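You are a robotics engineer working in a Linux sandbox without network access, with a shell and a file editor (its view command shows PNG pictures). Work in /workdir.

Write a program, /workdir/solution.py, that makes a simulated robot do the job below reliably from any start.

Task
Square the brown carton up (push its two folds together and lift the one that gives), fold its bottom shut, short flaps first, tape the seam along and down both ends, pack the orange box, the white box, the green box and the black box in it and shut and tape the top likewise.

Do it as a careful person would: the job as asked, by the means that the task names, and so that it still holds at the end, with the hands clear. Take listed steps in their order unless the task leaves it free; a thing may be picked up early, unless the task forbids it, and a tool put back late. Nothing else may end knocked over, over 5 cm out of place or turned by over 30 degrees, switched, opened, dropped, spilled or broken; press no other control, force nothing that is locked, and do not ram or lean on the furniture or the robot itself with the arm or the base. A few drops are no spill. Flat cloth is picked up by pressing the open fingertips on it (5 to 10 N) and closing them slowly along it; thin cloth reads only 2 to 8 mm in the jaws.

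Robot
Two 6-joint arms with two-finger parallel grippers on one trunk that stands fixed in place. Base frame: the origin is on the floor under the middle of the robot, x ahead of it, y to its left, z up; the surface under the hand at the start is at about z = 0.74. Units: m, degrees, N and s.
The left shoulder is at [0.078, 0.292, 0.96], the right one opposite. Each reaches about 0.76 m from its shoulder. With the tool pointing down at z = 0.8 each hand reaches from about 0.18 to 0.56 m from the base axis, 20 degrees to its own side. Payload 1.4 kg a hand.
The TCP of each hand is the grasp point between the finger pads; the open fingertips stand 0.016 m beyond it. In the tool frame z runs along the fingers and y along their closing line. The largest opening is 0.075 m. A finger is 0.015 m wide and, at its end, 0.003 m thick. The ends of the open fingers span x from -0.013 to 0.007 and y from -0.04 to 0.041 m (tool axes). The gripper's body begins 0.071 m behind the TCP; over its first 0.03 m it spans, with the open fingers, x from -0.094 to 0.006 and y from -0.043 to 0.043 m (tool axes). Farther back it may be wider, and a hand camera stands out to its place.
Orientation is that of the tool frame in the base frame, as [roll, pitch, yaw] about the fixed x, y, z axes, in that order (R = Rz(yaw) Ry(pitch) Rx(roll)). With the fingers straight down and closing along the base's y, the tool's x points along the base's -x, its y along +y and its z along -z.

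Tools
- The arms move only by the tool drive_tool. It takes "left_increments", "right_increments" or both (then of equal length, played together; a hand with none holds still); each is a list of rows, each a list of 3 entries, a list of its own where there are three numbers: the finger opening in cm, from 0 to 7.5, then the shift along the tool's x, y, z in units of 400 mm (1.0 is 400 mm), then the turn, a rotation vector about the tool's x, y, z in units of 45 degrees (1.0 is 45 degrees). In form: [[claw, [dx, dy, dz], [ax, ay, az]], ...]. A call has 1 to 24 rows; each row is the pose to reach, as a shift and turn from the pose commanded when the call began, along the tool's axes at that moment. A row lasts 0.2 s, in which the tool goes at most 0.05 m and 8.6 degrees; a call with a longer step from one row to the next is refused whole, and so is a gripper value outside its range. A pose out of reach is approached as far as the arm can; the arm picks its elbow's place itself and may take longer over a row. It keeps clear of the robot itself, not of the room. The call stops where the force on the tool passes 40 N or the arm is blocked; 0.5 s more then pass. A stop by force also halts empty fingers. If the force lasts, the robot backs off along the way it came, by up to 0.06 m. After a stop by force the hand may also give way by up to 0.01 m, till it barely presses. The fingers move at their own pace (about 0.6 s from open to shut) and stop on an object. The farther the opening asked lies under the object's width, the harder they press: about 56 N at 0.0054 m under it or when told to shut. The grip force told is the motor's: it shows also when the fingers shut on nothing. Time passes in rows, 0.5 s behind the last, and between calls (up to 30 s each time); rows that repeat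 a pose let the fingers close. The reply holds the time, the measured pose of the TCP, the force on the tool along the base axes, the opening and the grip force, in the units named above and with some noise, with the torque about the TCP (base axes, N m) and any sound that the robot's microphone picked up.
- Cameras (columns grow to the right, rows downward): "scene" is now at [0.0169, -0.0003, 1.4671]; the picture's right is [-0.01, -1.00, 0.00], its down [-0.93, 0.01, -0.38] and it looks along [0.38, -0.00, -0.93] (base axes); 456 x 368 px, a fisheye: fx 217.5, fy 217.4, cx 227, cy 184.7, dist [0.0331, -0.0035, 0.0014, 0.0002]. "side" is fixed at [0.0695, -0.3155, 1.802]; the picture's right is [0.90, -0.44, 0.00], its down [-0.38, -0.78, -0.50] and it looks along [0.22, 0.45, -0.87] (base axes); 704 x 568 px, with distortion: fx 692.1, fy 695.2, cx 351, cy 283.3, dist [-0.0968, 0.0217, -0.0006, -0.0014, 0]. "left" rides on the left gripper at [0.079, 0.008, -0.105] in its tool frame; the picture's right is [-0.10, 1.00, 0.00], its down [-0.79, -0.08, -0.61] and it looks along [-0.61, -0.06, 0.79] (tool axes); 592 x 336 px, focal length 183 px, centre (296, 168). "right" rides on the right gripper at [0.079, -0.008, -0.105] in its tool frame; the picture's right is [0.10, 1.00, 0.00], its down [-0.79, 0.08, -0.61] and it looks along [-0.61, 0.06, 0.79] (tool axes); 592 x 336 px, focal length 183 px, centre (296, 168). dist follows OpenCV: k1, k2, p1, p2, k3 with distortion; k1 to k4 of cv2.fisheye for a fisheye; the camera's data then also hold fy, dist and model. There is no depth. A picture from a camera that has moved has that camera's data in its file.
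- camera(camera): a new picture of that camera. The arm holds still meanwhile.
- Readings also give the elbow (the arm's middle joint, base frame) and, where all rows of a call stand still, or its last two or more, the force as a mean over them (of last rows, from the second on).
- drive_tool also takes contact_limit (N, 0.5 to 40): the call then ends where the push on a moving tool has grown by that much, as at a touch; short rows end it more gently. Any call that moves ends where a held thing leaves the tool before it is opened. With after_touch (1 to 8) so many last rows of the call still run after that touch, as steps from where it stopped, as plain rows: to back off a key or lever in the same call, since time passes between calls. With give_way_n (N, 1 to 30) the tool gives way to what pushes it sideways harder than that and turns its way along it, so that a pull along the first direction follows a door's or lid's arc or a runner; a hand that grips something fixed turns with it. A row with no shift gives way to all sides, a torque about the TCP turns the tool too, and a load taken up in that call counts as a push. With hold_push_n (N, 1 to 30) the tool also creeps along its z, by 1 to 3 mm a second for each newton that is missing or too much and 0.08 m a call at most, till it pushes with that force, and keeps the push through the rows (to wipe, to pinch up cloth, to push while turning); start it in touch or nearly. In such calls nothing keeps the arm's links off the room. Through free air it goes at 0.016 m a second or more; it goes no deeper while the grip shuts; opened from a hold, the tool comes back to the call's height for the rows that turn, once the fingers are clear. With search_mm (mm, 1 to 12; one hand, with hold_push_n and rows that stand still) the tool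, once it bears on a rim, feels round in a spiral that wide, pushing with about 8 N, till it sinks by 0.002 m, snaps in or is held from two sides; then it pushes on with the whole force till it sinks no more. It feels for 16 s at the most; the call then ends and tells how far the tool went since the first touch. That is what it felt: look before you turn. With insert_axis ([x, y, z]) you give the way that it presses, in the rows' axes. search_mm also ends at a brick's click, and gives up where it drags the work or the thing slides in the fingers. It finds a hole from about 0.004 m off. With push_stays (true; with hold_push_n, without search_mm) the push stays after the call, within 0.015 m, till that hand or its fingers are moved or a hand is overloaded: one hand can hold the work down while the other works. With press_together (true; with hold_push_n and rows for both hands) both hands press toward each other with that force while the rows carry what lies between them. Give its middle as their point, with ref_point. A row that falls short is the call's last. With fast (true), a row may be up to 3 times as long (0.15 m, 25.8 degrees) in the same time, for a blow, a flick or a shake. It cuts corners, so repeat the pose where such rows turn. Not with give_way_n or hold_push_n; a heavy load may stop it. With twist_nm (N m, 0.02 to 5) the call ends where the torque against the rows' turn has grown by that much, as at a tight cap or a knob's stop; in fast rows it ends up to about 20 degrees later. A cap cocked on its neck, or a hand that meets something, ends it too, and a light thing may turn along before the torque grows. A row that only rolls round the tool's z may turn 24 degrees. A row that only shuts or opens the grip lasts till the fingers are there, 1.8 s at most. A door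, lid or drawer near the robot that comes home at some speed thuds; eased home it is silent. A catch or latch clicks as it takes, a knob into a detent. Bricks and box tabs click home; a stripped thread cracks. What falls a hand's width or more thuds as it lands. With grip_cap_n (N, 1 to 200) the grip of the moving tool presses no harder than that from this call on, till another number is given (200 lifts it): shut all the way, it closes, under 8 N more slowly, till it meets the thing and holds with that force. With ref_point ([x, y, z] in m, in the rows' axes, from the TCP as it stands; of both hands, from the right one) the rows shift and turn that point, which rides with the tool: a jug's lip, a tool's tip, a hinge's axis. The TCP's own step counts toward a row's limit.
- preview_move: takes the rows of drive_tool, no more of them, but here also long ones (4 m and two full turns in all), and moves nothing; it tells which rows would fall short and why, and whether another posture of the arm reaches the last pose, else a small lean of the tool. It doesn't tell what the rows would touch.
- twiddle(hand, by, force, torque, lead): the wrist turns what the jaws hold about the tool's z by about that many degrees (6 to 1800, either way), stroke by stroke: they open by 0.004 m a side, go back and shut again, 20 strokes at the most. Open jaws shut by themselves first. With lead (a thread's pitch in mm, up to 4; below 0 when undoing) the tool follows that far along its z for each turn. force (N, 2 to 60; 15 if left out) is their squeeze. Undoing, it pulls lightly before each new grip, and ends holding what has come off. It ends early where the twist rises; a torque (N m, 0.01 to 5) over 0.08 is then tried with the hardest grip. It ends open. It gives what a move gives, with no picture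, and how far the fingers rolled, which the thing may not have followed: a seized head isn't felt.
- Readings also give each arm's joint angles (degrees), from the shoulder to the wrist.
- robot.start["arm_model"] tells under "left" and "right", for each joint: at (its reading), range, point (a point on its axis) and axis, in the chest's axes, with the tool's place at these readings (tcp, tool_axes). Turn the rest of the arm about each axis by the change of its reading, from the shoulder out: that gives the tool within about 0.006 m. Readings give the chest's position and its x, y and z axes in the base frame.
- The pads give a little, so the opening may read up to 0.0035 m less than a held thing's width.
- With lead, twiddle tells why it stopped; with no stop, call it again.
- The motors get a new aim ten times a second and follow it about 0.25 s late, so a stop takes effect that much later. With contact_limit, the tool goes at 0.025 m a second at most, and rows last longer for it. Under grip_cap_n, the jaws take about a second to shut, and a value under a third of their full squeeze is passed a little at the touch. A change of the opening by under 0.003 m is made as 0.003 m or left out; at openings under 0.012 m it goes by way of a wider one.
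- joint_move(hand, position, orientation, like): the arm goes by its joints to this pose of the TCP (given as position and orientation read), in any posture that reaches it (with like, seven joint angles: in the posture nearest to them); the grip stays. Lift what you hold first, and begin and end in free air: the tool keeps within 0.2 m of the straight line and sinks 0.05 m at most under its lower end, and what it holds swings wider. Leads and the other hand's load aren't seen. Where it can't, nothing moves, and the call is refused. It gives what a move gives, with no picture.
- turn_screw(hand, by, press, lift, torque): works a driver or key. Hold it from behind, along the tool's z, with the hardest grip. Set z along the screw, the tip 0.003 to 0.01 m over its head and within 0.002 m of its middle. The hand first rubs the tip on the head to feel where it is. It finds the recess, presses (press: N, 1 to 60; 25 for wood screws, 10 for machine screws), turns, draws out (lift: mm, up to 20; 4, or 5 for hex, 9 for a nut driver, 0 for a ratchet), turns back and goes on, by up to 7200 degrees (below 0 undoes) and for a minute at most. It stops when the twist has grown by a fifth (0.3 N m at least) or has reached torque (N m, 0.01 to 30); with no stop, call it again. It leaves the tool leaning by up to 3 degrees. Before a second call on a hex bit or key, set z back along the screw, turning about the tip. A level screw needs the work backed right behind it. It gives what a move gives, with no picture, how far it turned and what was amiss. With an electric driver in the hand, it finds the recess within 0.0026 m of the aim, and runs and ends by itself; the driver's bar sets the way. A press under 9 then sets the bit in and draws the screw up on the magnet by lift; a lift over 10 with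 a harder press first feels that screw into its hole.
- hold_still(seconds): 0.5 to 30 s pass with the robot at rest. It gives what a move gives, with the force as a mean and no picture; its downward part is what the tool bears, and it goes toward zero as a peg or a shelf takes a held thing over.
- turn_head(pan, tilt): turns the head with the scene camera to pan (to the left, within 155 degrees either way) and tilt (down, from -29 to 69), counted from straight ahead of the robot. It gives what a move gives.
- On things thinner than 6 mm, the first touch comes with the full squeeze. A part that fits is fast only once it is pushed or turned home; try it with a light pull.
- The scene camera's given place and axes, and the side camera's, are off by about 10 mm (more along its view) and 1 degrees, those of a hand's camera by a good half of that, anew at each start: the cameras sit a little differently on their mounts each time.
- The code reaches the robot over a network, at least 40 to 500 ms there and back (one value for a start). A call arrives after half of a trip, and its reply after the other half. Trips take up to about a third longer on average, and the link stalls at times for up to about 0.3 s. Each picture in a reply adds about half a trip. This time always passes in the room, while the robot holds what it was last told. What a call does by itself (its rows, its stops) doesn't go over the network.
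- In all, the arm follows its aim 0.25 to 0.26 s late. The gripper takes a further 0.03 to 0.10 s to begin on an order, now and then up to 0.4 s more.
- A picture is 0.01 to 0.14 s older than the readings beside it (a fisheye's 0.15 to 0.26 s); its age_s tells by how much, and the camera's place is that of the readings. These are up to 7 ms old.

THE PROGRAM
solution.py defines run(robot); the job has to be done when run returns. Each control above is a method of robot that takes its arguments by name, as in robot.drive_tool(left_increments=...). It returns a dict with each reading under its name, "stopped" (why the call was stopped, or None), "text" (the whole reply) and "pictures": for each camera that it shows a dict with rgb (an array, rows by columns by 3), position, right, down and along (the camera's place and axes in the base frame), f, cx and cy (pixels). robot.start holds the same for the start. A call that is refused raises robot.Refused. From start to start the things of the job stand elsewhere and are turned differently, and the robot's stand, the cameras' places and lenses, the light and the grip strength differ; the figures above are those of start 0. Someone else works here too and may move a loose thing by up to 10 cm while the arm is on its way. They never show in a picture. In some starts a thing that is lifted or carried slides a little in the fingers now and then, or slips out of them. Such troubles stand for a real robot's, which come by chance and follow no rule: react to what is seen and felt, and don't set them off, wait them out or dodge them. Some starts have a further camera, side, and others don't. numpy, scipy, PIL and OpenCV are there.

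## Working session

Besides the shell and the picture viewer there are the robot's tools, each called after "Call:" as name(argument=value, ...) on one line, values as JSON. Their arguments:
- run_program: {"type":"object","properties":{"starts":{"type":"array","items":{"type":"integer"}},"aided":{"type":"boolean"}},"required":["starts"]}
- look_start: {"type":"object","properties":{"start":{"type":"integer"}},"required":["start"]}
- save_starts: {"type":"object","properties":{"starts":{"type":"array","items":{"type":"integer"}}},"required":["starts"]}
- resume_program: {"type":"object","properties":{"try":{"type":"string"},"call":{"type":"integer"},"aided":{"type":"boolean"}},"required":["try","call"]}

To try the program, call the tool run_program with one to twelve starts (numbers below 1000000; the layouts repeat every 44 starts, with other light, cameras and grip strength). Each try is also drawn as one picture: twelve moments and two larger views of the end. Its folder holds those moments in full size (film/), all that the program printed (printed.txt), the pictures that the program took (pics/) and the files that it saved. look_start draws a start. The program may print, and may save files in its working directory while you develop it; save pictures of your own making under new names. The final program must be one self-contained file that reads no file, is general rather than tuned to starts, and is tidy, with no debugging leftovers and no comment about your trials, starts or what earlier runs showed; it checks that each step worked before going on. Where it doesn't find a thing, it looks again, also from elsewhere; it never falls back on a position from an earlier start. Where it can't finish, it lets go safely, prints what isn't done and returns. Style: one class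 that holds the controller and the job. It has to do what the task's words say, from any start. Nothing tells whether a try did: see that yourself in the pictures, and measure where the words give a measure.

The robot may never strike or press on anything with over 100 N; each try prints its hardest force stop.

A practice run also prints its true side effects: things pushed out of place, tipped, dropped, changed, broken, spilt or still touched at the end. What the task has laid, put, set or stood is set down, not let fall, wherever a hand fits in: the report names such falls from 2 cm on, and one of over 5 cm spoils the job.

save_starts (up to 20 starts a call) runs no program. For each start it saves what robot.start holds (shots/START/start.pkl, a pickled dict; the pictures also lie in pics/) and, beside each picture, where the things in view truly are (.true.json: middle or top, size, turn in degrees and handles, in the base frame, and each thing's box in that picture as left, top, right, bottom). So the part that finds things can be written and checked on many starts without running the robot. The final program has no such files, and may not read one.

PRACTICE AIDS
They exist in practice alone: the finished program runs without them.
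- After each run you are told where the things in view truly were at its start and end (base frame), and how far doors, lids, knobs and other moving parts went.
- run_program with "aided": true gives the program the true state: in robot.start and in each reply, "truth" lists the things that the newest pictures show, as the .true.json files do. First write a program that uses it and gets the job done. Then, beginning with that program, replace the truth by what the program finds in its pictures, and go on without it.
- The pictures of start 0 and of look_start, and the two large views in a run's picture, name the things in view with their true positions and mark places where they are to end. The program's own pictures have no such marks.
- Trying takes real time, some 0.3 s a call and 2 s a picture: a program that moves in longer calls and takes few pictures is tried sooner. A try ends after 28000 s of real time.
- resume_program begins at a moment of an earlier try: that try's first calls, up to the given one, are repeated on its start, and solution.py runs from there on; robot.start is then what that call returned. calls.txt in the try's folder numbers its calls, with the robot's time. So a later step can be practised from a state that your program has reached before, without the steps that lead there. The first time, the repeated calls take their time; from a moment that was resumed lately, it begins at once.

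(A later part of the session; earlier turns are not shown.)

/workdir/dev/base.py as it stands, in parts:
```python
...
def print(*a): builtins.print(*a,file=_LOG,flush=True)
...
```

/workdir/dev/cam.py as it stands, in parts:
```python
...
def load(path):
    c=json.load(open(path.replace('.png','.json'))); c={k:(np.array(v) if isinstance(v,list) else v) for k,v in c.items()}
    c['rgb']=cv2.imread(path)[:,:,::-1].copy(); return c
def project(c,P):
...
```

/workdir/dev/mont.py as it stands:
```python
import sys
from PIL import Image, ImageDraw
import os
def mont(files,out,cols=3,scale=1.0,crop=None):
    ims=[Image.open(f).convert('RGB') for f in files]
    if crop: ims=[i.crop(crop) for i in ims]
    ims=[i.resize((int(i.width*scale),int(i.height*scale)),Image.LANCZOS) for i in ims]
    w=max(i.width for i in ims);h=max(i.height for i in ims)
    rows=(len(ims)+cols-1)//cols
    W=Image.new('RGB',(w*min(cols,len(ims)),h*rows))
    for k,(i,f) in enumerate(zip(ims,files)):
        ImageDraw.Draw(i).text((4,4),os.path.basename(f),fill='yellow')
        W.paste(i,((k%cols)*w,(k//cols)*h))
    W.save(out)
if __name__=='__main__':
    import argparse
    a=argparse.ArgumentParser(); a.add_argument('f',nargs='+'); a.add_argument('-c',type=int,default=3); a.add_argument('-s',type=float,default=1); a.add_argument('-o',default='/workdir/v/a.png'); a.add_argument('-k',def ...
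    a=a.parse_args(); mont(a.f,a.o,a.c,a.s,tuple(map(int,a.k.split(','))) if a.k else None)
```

View /workdir/v/a.png

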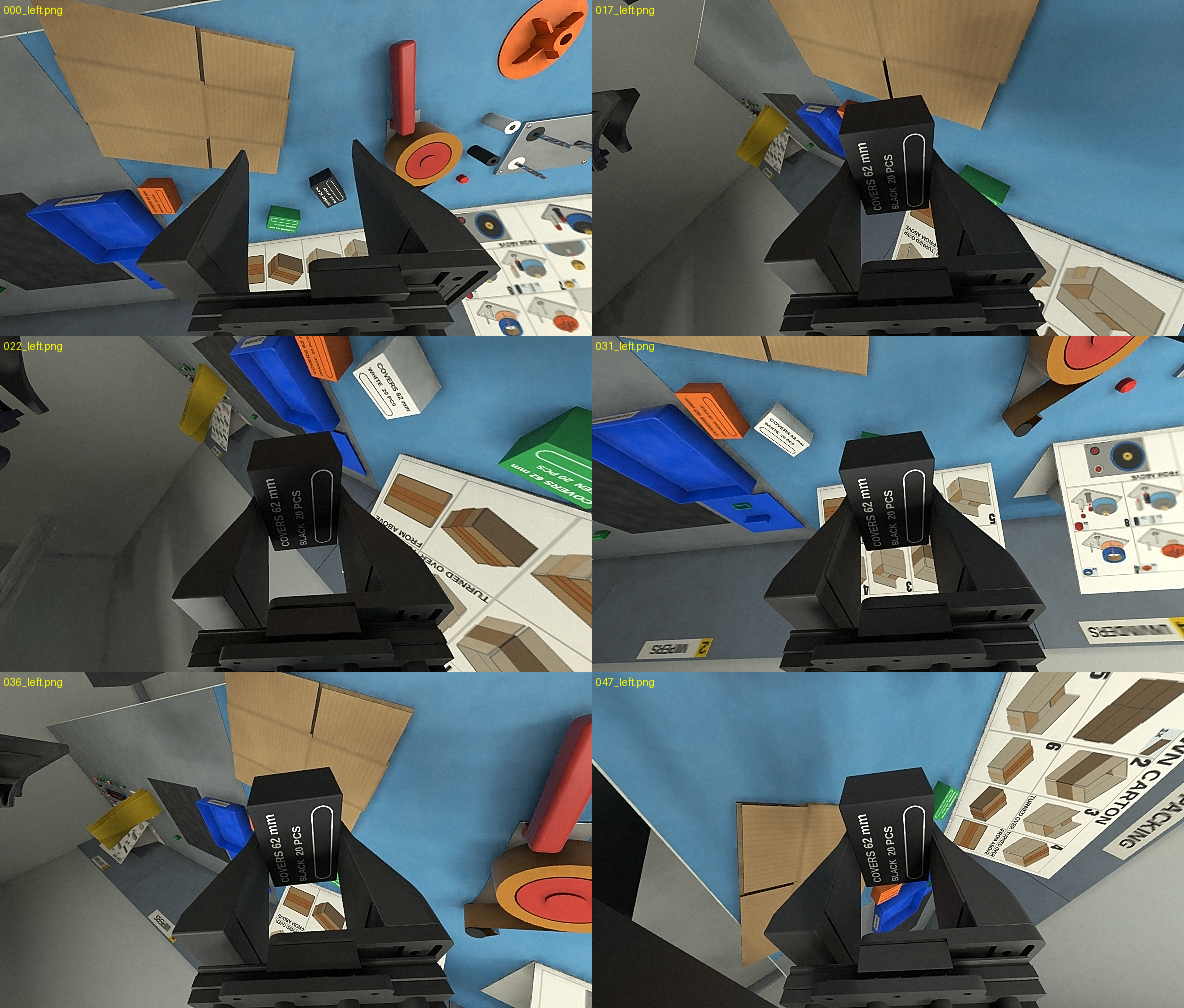

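```bash
cd /workdir; cat > dev/col.py <<'E'
import sys; sys.path.insert(0,'/workdir/dev')
from cam import *
from kin import *
import glob,pickle
def truth(st):
    out={}
    for f in glob.glob(f'/workdir/shots/{st}/pics/*.true.json'):
        for t in json.load(open(f))['things']: out[t['name']]=t
    return out
S={}
for st in range(44):
    T=truth(st); c=load(f'shots/{st}/pics/000_scene.png')
    vis={t['name'] for t in json.load(open(f'shots/{st}/pics/000_scene.true.json'))['things'] if 'box' in t}
    def col(p,r=2):
        u,v=project(c,np.array(p)).round().astype(int); return np.median(c['rgb'][v-r:v+r+1,u-r:u+r+1].reshape(-1,3),0)
    for n in ('orange box','white box','green box','black box','brown carton back wall'):
        if n in vis: S.setdefault(n,[]).append(col(np.array(T[n]['centre'])+[0,0,0.012]))
    im=c['rgb'].astype(float); m=(im[...,2]>im[...,0]+30)&(im[...,1]>im[...,0]+15); m[:150]=0
    S.setdefault('mat',[]).append(np.median(im[m],0))
for n,v in S.items():
    v=np.array(v); l=np.log(v+3); print(n,len(v))
    for k,a in (('V',v.max(1)),('r-g',l[:,0]-l[:,1]),('g-b',l[:,1]-l[:,2])): print('   ',k,np.percentile(a,[0,5,25,50,75,95,100]).round(2))
s=pickle.load(open('shots/3/start.pkl','rb')); print(s.keys()); print({k:{a:b for a,b in v.items() if a!='rgb'} for k,v in s['pictures'].items() if k!='side'})
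E
python3 dev/col.py; python3 dev/mont.py $(for s in 2 5 9 14 19 27 31 38 41; do echo shots/$s/pics/000_scene.png; done) -c 3 -s 1.3 -k 70,90,400,310
```

```text
orange box 39
    V [ 32.   79.7 195.5 227.  234.  251.1 255. ]
    r-g [-0.09 -0.01  0.43  0.52  0.57  0.62  0.65]
    g-b [-0.09 -0.02  0.43  0.53  0.62  0.65  0.73]
white box 44
    V [ 72.   190.6  234.   240.5  254.25 255.   255.  ]
    r-g [-0.08 -0.05 -0.03 -0.02  0.    0.02  0.04]
    g-b [-0.03 -0.02 -0.01  0.    0.01  0.04  0.06]
green box 44
    V [ 45.   139.45 178.75 189.   204.75 227.85 234.  ]
    r-g [-0.96 -0.79 -0.72 -0.66 -0.63 -0.52 -0.27]
    g-b [-0.04  0.06  0.36  0.4   0.44  0.49  0.53]
black box 39
    V [ 56.   61.7  76.5  96.  108.  129.5 147. ]
    r-g [-0.24 -0.11 -0.07 -0.04 -0.01  0.02  0.05]
    g-b [-0.25 -0.07 -0.06 -0.03  0.    0.04  0.05]
brown carton back wall 43
    V [ 83.  140.3 157.  174.  189.5 219.1 237. ]
    r-g [0.11 0.12 0.15 0.17 0.19 0.22 0.28]
    g-b [0.21 0.26 0.28 0.3  0.33 0.37 0.4 ]
mat 44
    V [143.   161.15 171.   180.5  203.75 211.   251.  ]
    r-g [-0.46 -0.45 -0.43 -0.42 -0.4  -0.35 -0.31]
    g-b [-0.4  -0.34 -0.28 -0.25 -0.22 -0.19 -0.17]
dict_keys(['stopped', 'text', 'clock', 'left_position', 'left_orientation', 'left_contact_force', 'left_wrist_torque', 'left_grip_width', 'left_gripper_force', 'left_joint angles', 'left_elbow', 'right_position', 'right_orientation', 'right_contact_force', 'right_wrist_torque', 'right_grip_width', 'right_gripper_force', 'right_joint angles', 'right_elbow', 'chest position', 'chest axes', 'head pan, tilt', 'pictures', 'arm_model'])
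{'scene': {'position': array([ 0.0152, -0.0039,  1.4661]), 'right': array([-0.0637, -0.998 ,  0.    ]), 'down': array([-0.9301,  0.0594, -0.3624]), 'along': array([ 0.3616, -0.0231, -0.932 ]), 'f': 217.5, 'cx': 227.0, 'cy': 184.7, 'fy': 217.4, 'dist': array([ 0.0331, -0.0035,  0.0014,  0.0002]), 'model': 'fisheye', 'age_s': 0.202}, 'right': {'position': array([ 0.2383, -0.1114,  1.0831]), 'right': array([-0.1068,  0.9942,  0.0092]), 'down': array([0.7839, 0.0785, 0.616 ]), 'along': array([ 0.6117,  0.073 , -0.7877]), 'f': 183.2, 'cx': 296.0, 'cy': 168.0, 'age_s': 0.033}, 'left': {'position': array([0.2876, 0.2683, 1.056 ]), 'right': array([ 0.1072,  0.9942, -0.0009]), 'down': array([ 0.782 , -0.0837,  0.6176]), 'along': array([ 0.614 , -0.0669, -0.7864]), 'f': 183.2, 'cx': 296.0, 'cy': 168.0, 'age_s': 0.018}}
```

View /workdir/v/a.png

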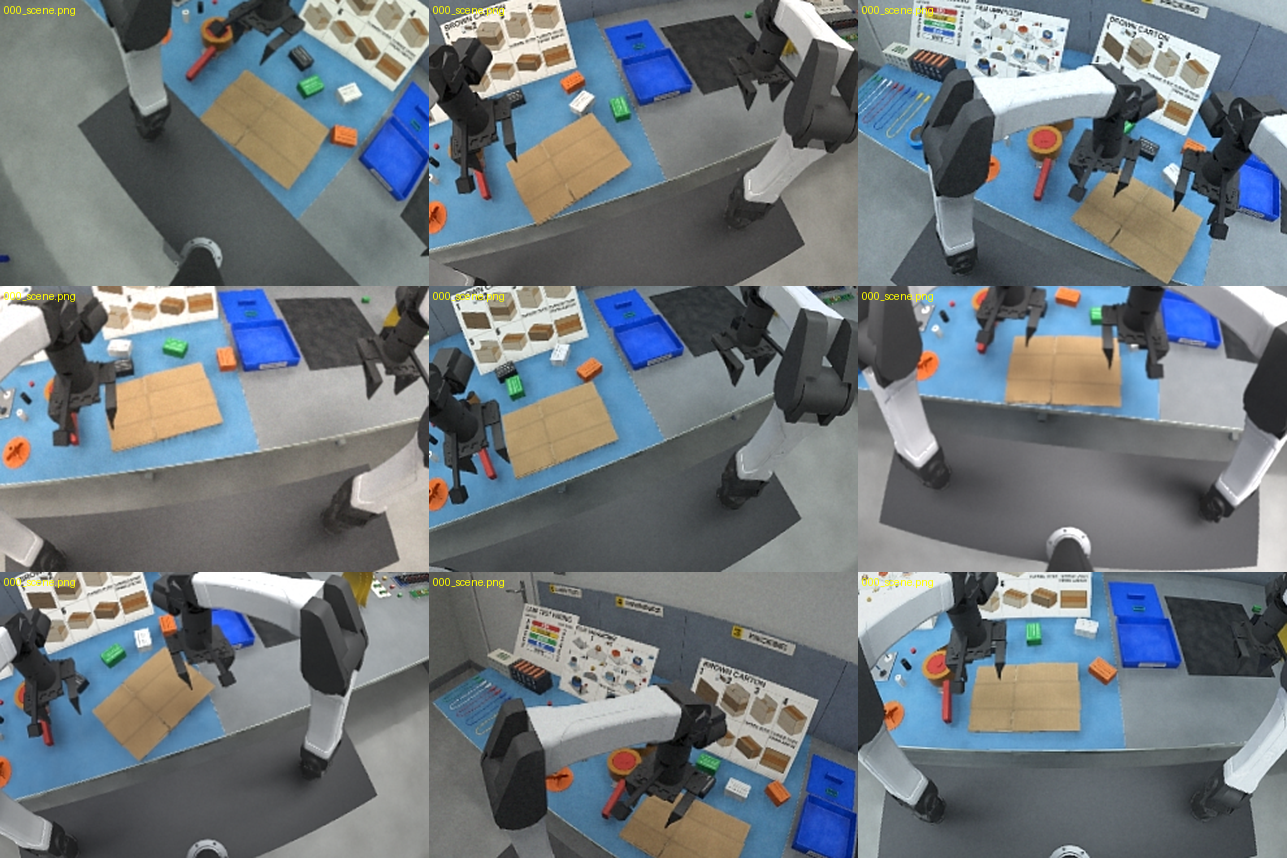

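```bash
cd /workdir; ls; wc -l dev/*
```

```text
dev
pics
runs
shots
solution.py
start0
v
  115 dev/base.py
   27 dev/cam.py
   23 dev/col.py
   27 dev/fith.py
   25 dev/fith2.py
   14 dev/fitk.py
   46 dev/kin.py
    2 dev/last.sh
   22 dev/lay.py
   29 dev/lib0.py
   23 dev/mk.sh
   18 dev/mont.py
  371 total
```

```bash
cd /workdir; cat dev/kin.py dev/base.py dev/mk.sh dev/last.sh dev/cam.py
```

```text
import numpy as np
from scipy.spatial.transform import Rotation as Rot
np.set_printoptions(precision=4,suppress=True,linewidth=200)
def Rrpy(o): return Rot.from_euler('xyz',o,degrees=True).as_matrix()
def rpy(R): return Rot.from_matrix(R).as_euler('xyz',degrees=True)
def rot(axis,deg):
    a={'x':[1,0,0],'y':[0,1,0],'z':[0,0,1]}[axis] if isinstance(axis,str) else axis
    a=np.array(a,float); a=a/np.linalg.norm(a); t=np.radians(deg)
    K=np.array([[0,-a[2],a[1]],[a[2],0,-a[0]],[-a[1],a[0],0]])
    return np.eye(3)+np.sin(t)*K+(1-np.cos(t))*K@K
DOWN=np.diag([-1.,1,-1])
SIDE={'left':1,'right':-1}
LIM=np.array([[-148,173],[-88,118],[2,175],[-88,88],[2,178],[-118,118]],float)
L1,L2,L3,L3P,L4,TX,TZ=0.02,0.264,0.245,0.06,0.0741,0.044,0.1663
def fk(h,q,pts=False):
    s=SIDE[h]; R=rot('z',-s*q[0]); p=np.array([0.06,0.3*s,0.96])+R@[L1,0,0]; P=[p]
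    R=R@rot('y',q[1]); p=p+R@[0,0,L2]; P.append(p)
    R=R@rot('y',q[2]); p=p+R@[-L3P,0,L3]; P.append(p)
    R=R@rot('y',q[3]); p=p+R@[0,0,L4]; P.append(p)
    R=R@rot('x',-s*(q[4]-90))@rot('z',-s*q[5]); p=p+R@[TX,0,TZ]; P.append(p)
    return (p,R,P) if pts else (p,R)
def ik(h,p,R):
    """joint angles, and the least distance (deg) to a joint's end (negative: out of reach)"""
    s=SIDE[h]; w=np.asarray(p)-R@[TX,0,TZ]-[0.06,0.3*s,0.96]
    hd=np.arctan2(w[1],w[0]); M=rot('z',-np.degrees(hd))@R
    a=np.arctan2(M[0,2],M[2,2])%(2*np.pi)
    if a>1.6*np.pi: a-=2*np.pi
    b=-np.arcsin(np.clip(M[1,2],-1,1)); c=np.arctan2(M[1,0],M[1,1])
    x=np.hypot(w[0],w[1])-L1-L4*np.sin(a); z=w[2]-L4*np.cos(a)
    l3=np.hypot(L3,L3P); d=np.hypot(x,z)
    ce=(d*d-L2*L2-l3*l3)/(2*L2*l3); e=np.arccos(np.clip(ce,-1,1))
    q2=np.arctan2(x,z)-np.arctan2(l3*np.sin(e),L2+l3*np.cos(e)); q3=e+np.arctan2(L3P,L3)
    q=np.degrees([-s*hd,q2,q3,a-q2-q3,np.pi/2-s*b,-s*c])
    m=min((q-LIM[:,0]).min(),(LIM[:,1]-q).min(),(L2+l3-d)*1000)
    return q,m
def jac(h,q):
    p,R=fk(h,q); J=np.zeros((6,6))
    for i in range(6):
        d=np.array(q,float); d[i]+=0.01; p1,R1=fk(h,d)
        J[:3,i]=(p1-p)/np.radians(0.01); J[3:,i]=Rot.from_matrix(R1@R.T).as_rotvec()/np.radians(0.01)
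    return J
GIVE=np.array([0.17,0.17,0.17,5.05,5.05,5.05])
def loaded(h,p,R,F,at=(0,0,0.016)):
    """command that leaves the tool at (p,R) while it exerts F at tool point `at`"""
    q=ik(h,p,R)[0]; F=np.asarray(F,float)
    return fk(h,q+GIVE*(jac(h,q).T@np.r_[F,np.cross(R@np.asarray(at),F)]))
HANDS=('left','right')
_LOG=open('log.txt','w')
import builtins,json
_J=open('calls.jsonl','w')
def print(*a): builtins.print(*a,file=_LOG,flush=True)
def unit(v):
    v=np.asarray(v,float); return v/np.linalg.norm(v)
def frame(z,x=None,y=None):
    z=unit(z)
    if x is None: x=np.cross(y,z)
    x=unit(np.asarray(x,float)-z*np.dot(x,z)); return np.column_stack([x,np.cross(z,x),z])
def turn(A,B): return Rot.from_matrix(A.T@B).as_rotvec()
V=lambda *a: np.array(a,float)
UP=V(0,0,1)
import pickle,base64
class Proxy:
    def __init__(p,robot,owner): p.robot=robot; p.owner=owner; p.n=RESUME['n'] if RESUME else 0; p.f=open('states.pkl','wb'); p.Refused=robot.Refused; p.start=robot.start
    def dump(p):
        pickle.dump({'n':p.n,'vars':{k:v for k,v in vars(p.owner).items() if k not in('r','robot','last','truth')}},p.f); p.f.flush()
    def __getattr__(p,name):
        def call(**kw):
            p.dump(); p.n+=1
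            return getattr(p.robot,name)(**kw)
        return call
RESUME=pickle.loads(base64.b64decode(RESUME_B64)) if RESUME_B64 else None
class B:
    def __init__(s,robot):
        s.r=Proxy(robot,s); s.last=robot.start; s.truth=robot.start.get('truth')
        if 'left_position' not in s.last: s.last=s.r.hold_still(seconds=0.5)
        s.cmd={h:s.pose(h) for h in HANDS}
        s.claw={h:min(7.5,s.last[h+'_grip_width']*100) if s.last[h+'_gripper_force']<3 else 0 for h in HANDS}
        s.verbose=True
        if RESUME: vars(s).update(RESUME['vars'])
        global CUR; CUR=s
    def pose(s,h): return np.array(s.last[h+'_position'],float),Rrpy(s.last[h+'_orientation'])
    def force(s,h): return np.array(s.last.get(h+'_mean force',s.last[h+'_contact_force']),float)
    def note(s,r):
        if 'left_position' in r: s.last=r
        s.truth=r.get('truth',s.truth)
        return r
    def go(s,step=0.04,astep=8,hold=0,tag='',**kw):
        """left=[(p,R[,claw]),...]"""
        ways={h:kw.pop(h) for h in HANDS if h in kw}
        ways={h:[w] if isinstance(w,tuple) else w for h,w in ways.items()}
        n=max(len(w) for w in ways.values())
        rows={h:[] for h in ways}; cur={h:s.cmd[h] for h in ways}
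        for i in range(n):
            seg={}
            for h,w in ways.items():
                t=w[min(i,len(w)-1)]
                if len(t)>2 and t[2] is not None: s.claw[h]=t[2]
                seg[h]=(np.array(t[0],float),t[1],turn(cur[h][1],t[1]))
            m=int(max(1,*[max(np.ceil(np.linalg.norm(p-cur[h][0])/step-1e-6),np.ceil(np.degrees(np.linalg.norm(rv))/astep-1e-6)) for h,(p,R,rv) in seg.items()]))
            for h,(p,R,rv) in seg.items():
                p0,R0=cur[h]
                rows[h]+=[(p0+(p-p0)*k/m,R0@Rot.from_rotvec(rv*k/m).as_matrix(),s.claw[h]) for k in range(1,m+1)]
                cur[h]=(p,R)
        for h in rows:
            rows[h]+=[rows[h][-1]]*hold
            bad=min(((ik(h,p,R)[1],tuple(ik(h,p,R)[0].round())) for p,R,c in rows[h]))
            if bad[0]<0: print('!! unreachable',h,np.array(bad[1]),round(bad[0],1))
        n=len(rows[h])
        for i in range(0,n,24):
            args={}
            for h in rows:
                p0,R0=s.cmd[h]
                args[h+'_increments']=[[float(c),list(R0.T@(a-p0)/0.4),list(turn(R0,b)/(np.pi/4))] for a,b,c in rows[h][i:i+24]]
            r=s.note(s.r.drive_tool(**args,**kw))
            extra={k:v for k,v in r.items() if not k.startswith(('left_','right_','chest','head','left joints allow','stopped in','right joints allow')) and k not in('text','clock','truth','pictures','stopped','stops so far')}
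            _J.write(json.dumps({'tag':tag,'cmd':{h:[list(rows[h][i:i+24][-1][0]),rows[h][i:i+24][-1][1].tolist()] for h in rows},'r':{k:v for k,v in r.items() if k not in('pictures','text')}})+'\n'); _J.flush()
            for h in rows:
                s.cmd[h]=rows[h][i:i+24][-1][:2]
                if s.verbose and (i+24>=n or r['stopped']):
                    p,R=s.pose(h)
                    print(f"#{s.r.n}",tag,h[0],p,'err',((p-s.cmd[h][0])*1000).round(1),np.degrees(s.cmd[h][1]@turn(s.cmd[h][1],R)).round(1),'F',s.force(h).round(1),'w',r[h+'_grip_width'],r[h+'_gripper_force'],(r['stopped'] or '')[:70],extra or '')
                if r['stopped'] or any('short' in k for k in extra) or 'hold_push_n' in kw or 'give_way_n' in kw: s.cmd[h]=s.pose(h)
            if r['stopped']: break
        return r
    def pic(s,c):
        return s.note(s.r.camera(camera=c))['pictures'][c]
    def T(s,name):
        for t in s.truth or []:
            if t['name']==name: return t
    def carton(s,tag='',short=False):
        out=[]
        if short:
            print('  TRUE',tag,' '.join(f"{t['name'][13:]}={t['now']:.0f}{t['centre']}" for t in s.truth if t['name'].endswith('wall'))); return
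        for t in s.truth or []:
            n=t['name']
            if n.startswith('brown carton'):
                n=n[13:].replace(' flap','').replace('bottom','B').replace('top','T')
                if 'now' in t: out.append(f"{n}={t['now']:.0f}"+(f"{t['centre']}" if 'wall' in n else ''))
                else: out.append(f"{n}{t.get('centre',t.get('top'))} yaw {t['yaw']} tilt {t.get('tilt')}")
        print('  TRUE',tag,'; '.join(sorted(out)))
TIP=V(-0.002,0,0.016)
tip=lambda p,R:(np.array(p,float)-R@TIP,R)
def tipof(b,h):
    p,R=b.pose(h); return p+R@TIP
ori=lambda s,lean=0,tilt=0,yaw=0,roll=0:rot('z',yaw)@rot('y',-tilt)@rot('x',-s*lean)@rot('z',s*roll)@DOWN
def fixz(b,z,tol=0.001,n=2):
    for i in range(n):
        e={h:z[h]-tipof(b,h)[2] for h in z}
        if max(abs(v) for v in e.values())<tol: break
        b.go(**{h:(b.cmd[h][0]+UP*e[h],b.cmd[h][1]) for h in z},hold=1,tag='fix')
def swing(b,step=6,**aims):
    ways={}
    qs={h:(ik(h,*b.cmd[h])[0],ik(h,*a[:2])[0]) for h,a in aims.items()}
    n=int(max(np.abs(q1-q0).max() for q0,q1 in qs.values())/step)+1
    for h,(q0,q1) in qs.items():
        ways[h]=[fk(h,q0+(q1-q0)*k/n)+tuple(aims[h][2:]) for k in range(1,n+1)]
    return b.go(**ways,step=0.048,astep=8.4,tag='swing')
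def way(ps): return {h:[p[h] for p in ps] for h in ps[0]}
def show(b,t,hands=HANDS):
    c=b.T('brown carton') or {}
    print(b.r.n,t,*[f"{h[0]}{tipof(b,h).round(3)} F{b.force(h).round(1)}" for h in hands],' '.join(sorted(f"{x['name'][13:].replace(' flap','').replace(' bottom','B').replace(' top','T')}={x['now']:.0f}" for x in b.truth if 'now' in x and abs(x['now'])>2 and 'left wall' not in x['name'] and 'back wall' not in x['name'])),c.get('centre'),c.get('yaw'),c.get('tilt'))
#!/bin/bash
# usage: mk.sh [run call] < body (defines main(b))
cd /workdir
python3 - "$@" > /tmp/res.py <<'P'
import sys,pickle,base64,glob
b=''
if len(sys.argv)>2:
    d=glob.glob(f'/workdir/runs/{int(sys.argv[1]):03d}_*')[0]; f=open(d+'/states.pkl','rb'); got=None
    try:
        while True:
            x=pickle.load(f)
            if x['n']==int(sys.argv[2]): got=x
    except EOFError: pass
    assert got; b=base64.b64encode(pickle.dumps(got)).decode()
print('RESUME_B64=%r'%b)
P
cat /tmp/res.py dev/kin.py dev/base.py - > solution.py
cat >> solution.py <<'P'
def run(robot):
    b=B(robot)
    try: main(b)
    finally: b.r.dump()
P
#!/bin/bash
cd /workdir/runs; cd $(ls -d * | tail -1); pwd; cut -c1-${1:-260} log.txt; tail -5 printed.txt; ls pics | grep png | grep -v ^000 | tr '\n' ' '; tail -1 calls.txt
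import numpy as np, json, cv2
def load(path):
    c=json.load(open(path.replace('.png','.json'))); c={k:(np.array(v) if isinstance(v,list) else v) for k,v in c.items()}
    c['rgb']=cv2.imread(path)[:,:,::-1].copy(); return c
def project(c,P):
    q=(np.asarray(P,float)-c['position'])@np.array([c['right'],c['down'],c['along']]).T
    x,y,z=q[...,0],q[...,1],q[...,2]
    if c.get('model')=='fisheye':
        r=np.hypot(x,y)+1e-12; t=np.arctan2(r,z); k=c['dist']; td=t*(1+k[0]*t**2+k[1]*t**4+k[2]*t**6+k[3]*t**8); x,y=x*td/r,y*td/r
    else:
        z=np.maximum(z,1e-3); x,y=x/z,y/z
        if 'dist' in c:
            k1,k2,p1,p2,k3=c['dist']; r2=x*x+y*y; s=1+k1*r2+k2*r2**2+k3*r2**3
            x,y=x*s+2*p1*x*y+p2*(r2+2*x*x),y*s+p1*(r2+2*y*y)+2*p2*x*y
    return np.stack([c['cx']+c['f']*x,c['cy']+c.get('fy',c['f'])*y],-1)
def rectify(c,o,u,v,ru,rv,res):
    U,W=np.meshgrid(np.arange(ru[0],ru[1],res),np.arange(rv[0],rv[1],res))
    px=project(c,np.asarray(o)+U[...,None]*np.asarray(u)+W[...,None]*np.asarray(v)).astype(np.float32)
    return cv2.remap(c['rgb'],px[...,0],px[...,1],cv2.INTER_CUBIC)
def grid(im,ru,rv,res,d=0.02):
    im=im.copy(); ov=im.copy()
    for a in np.arange(np.ceil(ru[0]/d)*d,ru[1],d):
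        x=int(round((a-ru[0])/res)); cv2.line(ov,(x,0),(x,im.shape[0]),(255,255,0),1); cv2.putText(im,f'{a*1000:.0f}',(x+1,10),0,0.35,(255,0,0))
    for a in np.arange(np.ceil(rv[0]/d)*d,rv[1],d):
        y=int(round((a-rv[0])/res)); cv2.line(ov,(0,y),(im.shape[1],y),(255,255,0),1); cv2.putText(im,f'{a*1000:.0f}',(0,y-1),0,0.35,(255,0,0))
    return cv2.addWeighted(im,0.75,ov,0.25,0)
def save(p,im): cv2.imwrite(p,np.ascontiguousarray(im[:,:,::-1]))
```

```bash
cd /workdir; cat dev/fith2.py; cat dev/mont.py; cat dev/col.py | head -30; ls runs | tail -5; ls runs/033_start1; python3 -c "
import json
d=json.load(open('shots/1/pics/000_scene.true.json'))
for t in d['things']: print(t)
print({k:v for k,v in d.items() if k!='things'})
"; cat shots/1/pics/000_left.json
```

```text
exec(open('/workdir/dev/fith.py').read().split("for h in SIDE:")[0])
def fkx(h,q,E):
    s=SIDE[h]; R=np.eye(3); p=np.array([0.06,0.3*s,0.96])
    steps=[(rot('z',-s*q[0]),[L1,0,0]),(rot('y',q[1]),[0,0,L2]),(rot('y',q[2]),[-L3P,0,L3]),(rot('y',q[3]),[0,0,L4]),(rot('x',-s*(q[4]-90)),[0,0,0]),(rot('z',-s*q[5]),[TX,0,TZ])]
    for (J,l),e in zip(steps,E):
        p=p+R@e[:3]/1000; R=R@Rot.from_rotvec(np.radians(e[3:])).as_matrix()@J; p=p+R@l
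    return p,R
names=[f'{j+1}{k}' for j in range(6) for k in ('tx','ty','tz','rx','ry','rz')]+[f'c{j}' for j in range(2,7)]+[f'g{j}' for j in range(1,7)]+[f'{k}{j}' for k in('sin','cos') for j in range(1,7)]
for h in SIDE:
    d=[x for x in D if x['h']==h]
    Q=np.array([np.delete(x['q'],2) for x in d]); B=np.array([x['box']['centre'] for x in d]); G=np.array([grav(h,q) for q in Q])
    yaw=np.array([x['box']['yaw'] for x in d]); tilt=np.array([x['box']['tilt'] for x in d])
    def res(x):
        out=[]; E=x[6:42].reshape(6,6)
        for q,b,g,yw,tl in zip(Q,B,G,yaw,tilt):
            p,R=fkx(h,q+np.r_[0,x[42:47]]*g+x[47:53]*np.radians(q)+x[53:59]*np.sin(np.radians(q))+x[59:65]*np.cos(np.radians(q)),E)
            Rb=R@Rot.from_rotvec(np.radians(x[3:6])).as_matrix()@DOWN
            out.append(np.r_[(p+R@x[:3]/1000-b)*1000,((np.degrees(np.arctan2(Rb[1,0],Rb[0,0]))-yw+90)%180-90)*np.hypot(Rb[0,0],Rb[1,0]),np.degrees(np.arccos(abs(Rb[2,2])))-tl])
        return np.ravel(out)
    x0=np.zeros(65); x0[2]=8; x0[4]=10; r0=res(x0); J=np.array([(res(x0+np.eye(65)[i]*0.01)-r0)/0.01 for i in range(65)]).T
    use=list(range(6))
    for it in range(12):
        best=min((np.linalg.norm(J[:,use+[i]]@np.linalg.lstsq(J[:,use+[i]],-r0,rcond=1e-6)[0]+r0),i) for i in range(6,65) if i not in use)
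        use.append(best[1]); v=np.linalg.lstsq(J[:,use],-r0,rcond=1e-6)[0]; e=(J[:,use]@v+r0).reshape(-1,5)
        print(h,e.std(0).round(2),' '.join(f'{names[i-6]}={a:.1f}' for i,a in zip(use[6:],v[6:])))
import sys
from PIL import Image, ImageDraw
import os
def mont(files,out,cols=3,scale=1.0,crop=None):
    ims=[Image.open(f).convert('RGB') for f in files]
    if crop: ims=[i.crop(crop) for i in ims]
    ims=[i.resize((int(i.width*scale),int(i.height*scale)),Image.LANCZOS) for i in ims]
    w=max(i.width for i in ims);h=max(i.height for i in ims)
    rows=(len(ims)+cols-1)//cols
    W=Image.new('RGB',(w*min(cols,len(ims)),h*rows))
    for k,(i,f) in enumerate(zip(ims,files)):
        ImageDraw.Draw(i).text((4,4),os.path.basename(f),fill='yellow')
        W.paste(i,((k%cols)*w,(k//cols)*h))
    W.save(out)
if __name__=='__main__':
    import argparse
    a=argparse.ArgumentParser(); a.add_argument('f',nargs='+'); a.add_argument('-c',type=int,default=3); a.add_argument('-s',type=float,default=1); a.add_argument('-o',default='/workdir/v/a.png'); a.add_argument('-k',default=None)
    a=a.parse_args(); mont(a.f,a.o,a.c,a.s,tuple(map(int,a.k.split(','))) if a.k else None)
import sys; sys.path.insert(0,'/workdir/dev')
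from cam import *
from kin import *
import glob,pickle
def truth(st):
    out={}
    for f in glob.glob(f'/workdir/shots/{st}/pics/*.true.json'):
        for t in json.load(open(f))['things']: out[t['name']]=t
    return out
S={}
for st in range(44):
    T=truth(st); c=load(f'shots/{st}/pics/000_scene.png')
    vis={t['name'] for t in json.load(open(f'shots/{st}/pics/000_scene.true.json'))['things'] if 'box' in t}
    def col(p,r=2):
        u,v=project(c,np.array(p)).round().astype(int); return np.median(c['rgb'][v-r:v+r+1,u-r:u+r+1].reshape(-1,3),0)
    for n in ('orange box','white box','green box','black box','brown carton back wall'):
        if n in vis: S.setdefault(n,[]).append(col(np.array(T[n]['centre'])+[0,0,0.012]))
    im=c['rgb'].astype(float); m=(im[...,2]>im[...,0]+30)&(im[...,1]>im[...,0]+15); m[:150]=0
    S.setdefault('mat',[]).append(np.median(im[m],0))
for n,v in S.items():
    v=np.array(v); l=np.log(v+3); print(n,len(v))
    for k,a in (('V',v.max(1)),('r-g',l[:,0]-l[:,1]),('g-b',l[:,1]-l[:,2])): print('   ',k,np.percentile(a,[0,5,25,50,75,95,100]).round(2))
s=pickle.load(open('shots/3/start.pkl','rb')); print(s.keys()); print({k:{a:b for a,b in v.items() if a!='rgb'} for k,v in s['pictures'].items() if k!='side'})
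029_start26
030_start26
031_start26
032_start26
033_start1
calls.jsonl
calls.txt
data.pkl
film
film.png
log.txt
pics
printed.txt
solution.py
states.pkl
{'name': 'orange box', 'centre': [0.474, -0.158, 0.757], 'size': [0.072, 0.048, 0.034], 'yaw': 171.0, 'tilt': 0, 'foot_top_z': [0.74, 0.774], 'box': [309, 158, 329, 181]}
{'name': 'brown carton inside', 'top': [0.294, 0.043, 0.808], 'size': [0.178, 0.118], 'yaw': -108.0}
{'name': 'white box', 'centre': [0.522, -0.072, 0.757], 'size': [0.072, 0.048, 0.034], 'yaw': 25.0, 'tilt': 0, 'foot_top_z': [0.74, 0.774], 'box': [294, 141, 311, 162]}
{'name': 'green box', 'centre': [0.589, 0.079, 0.757], 'size': [0.072, 0.048, 0.034], 'yaw': -113.0, 'tilt': 0, 'foot_top_z': [0.74, 0.774], 'box': [266, 116, 284, 138]}
{'name': 'black box', 'centre': [0.509, 0.188, 0.757], 'size': [0.072, 0.048, 0.034], 'yaw': -154.0, 'tilt': 0, 'foot_top_z': [0.74, 0.774], 'box': [236, 132, 249, 142]}
{'name': 'brown carton left bottom flap', 'centre': [0.269, 0.083, 0.748], 'handles': [[0.24, 0.071, 0.749]], 'moves': 'turns', 'axis': [-0.3, -0.95, 0.03], 'pivot': [0.301, 0.073, 0.748], 'now': 0.0, 'shut_open': [90.0, 0.0], 'box': [226, 176, 263, 210]}
{'name': 'brown carton left wall', 'centre': [0.341, 0.06, 0.748], 'moves': 'turns', 'axis': [-0.95, 0.3, 0.0], 'pivot': [0.321, -0.002, 0.748], 'now': 2.0, 'shut_open': [90.0, 0.0], 'box': [236, 161, 278, 197]}
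{'name': 'brown carton front bottom flap', 'centre': [0.257, 0.055, 0.742], 'handles': [[0.242, 0.092, 0.742]], 'moves': 'turns', 'axis': [0.3, 0.95, 0.0], 'pivot': [0.288, 0.045, 0.742], 'now': 0.0, 'shut_open': [90.0, 0.0], 'box': [224, 188, 264, 222]}
{'name': 'brown carton left top flap', 'centre': [0.412, 0.037, 0.748], 'handles': [[0.436, 0.03, 0.748]], 'moves': 'turns', 'axis': [0.3, 0.95, -0.03], 'pivot': [0.381, 0.047, 0.748], 'now': 0.0, 'shut_open': [90.0, 0.0], 'box': [252, 150, 286, 180]}
{'name': 'brown carton front top flap', 'centre': [0.407, 0.007, 0.742], 'handles': [[0.431, 0.0, 0.742]], 'moves': 'turns', 'axis': [-0.3, -0.95, 0.0], 'pivot': [0.375, 0.018, 0.742], 'now': 0.0, 'shut_open': [90.0, 0.0]}
{'name': 'red tape gun', 'centre': [0.411, 0.339, 0.769], 'size': [0.307, 0.125, 0.058], 'yaw': 12.0, 'tilt': 0, 'foot_top_z': [0.74, 0.798], 'handles': [[0.323, 0.303, 0.769]], 'box': [182, 105, 221, 172]}
{'name': 'brown carton back bottom flap', 'centre': [0.217, -0.069, 0.75], 'handles': [[0.184, -0.09, 0.75]], 'moves': 'turns', 'axis': [-0.3, -0.95, 0.0], 'pivot': [0.249, -0.079, 0.75], 'now': 0.0, 'shut_open': [90.0, 0.0], 'box': [253, 198, 305, 239]}
{'name': 'brown carton back wall', 'centre': [0.292, -0.092, 0.75], 'moves': 'turns', 'axis': [-0.95, 0.3, 0.0], 'pivot': [0.264, -0.183, 0.748], 'now': 178.0, 'shut_open': [90.0, 0.0], 'box': [263, 180, 318, 232]}
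{'name': 'brown carton back top flap', 'centre': [0.368, -0.116, 0.75], 'handles': [[0.391, -0.124, 0.75]], 'moves': 'turns', 'axis': [0.3, 0.95, 0.0], 'pivot': [0.336, -0.106, 0.75], 'now': 0.0, 'shut_open': [90.0, 0.0], 'box': [279, 169, 327, 212]}
{'name': 'brown carton right bottom flap', 'centre': [0.212, -0.098, 0.744], 'handles': [[0.195, -0.071, 0.743]], 'moves': 'turns', 'axis': [0.3, 0.95, -0.03], 'pivot': [0.244, -0.109, 0.744], 'now': -0.0, 'shut_open': [90.0, 0.0]}
{'name': 'brown carton right wall', 'centre': [0.283, -0.121, 0.744], 'moves': 'turns', 'axis': [-0.95, 0.3, 0.0], 'pivot': [0.303, -0.059, 0.743], 'now': 2.0, 'shut_open': [90.0, 0.0]}
{'time_s': 0.0}
{"position": [0.23, 0.1391, 1.0565], "right": [0.1071, 0.9942, -0.0013], "down": [0.7819, -0.0835, 0.6178], "along": [0.6141, -0.0672, -0.7863], "f": 183.2, "cx": 296.0, "cy": 168.0, "age_s": 0.039}
```

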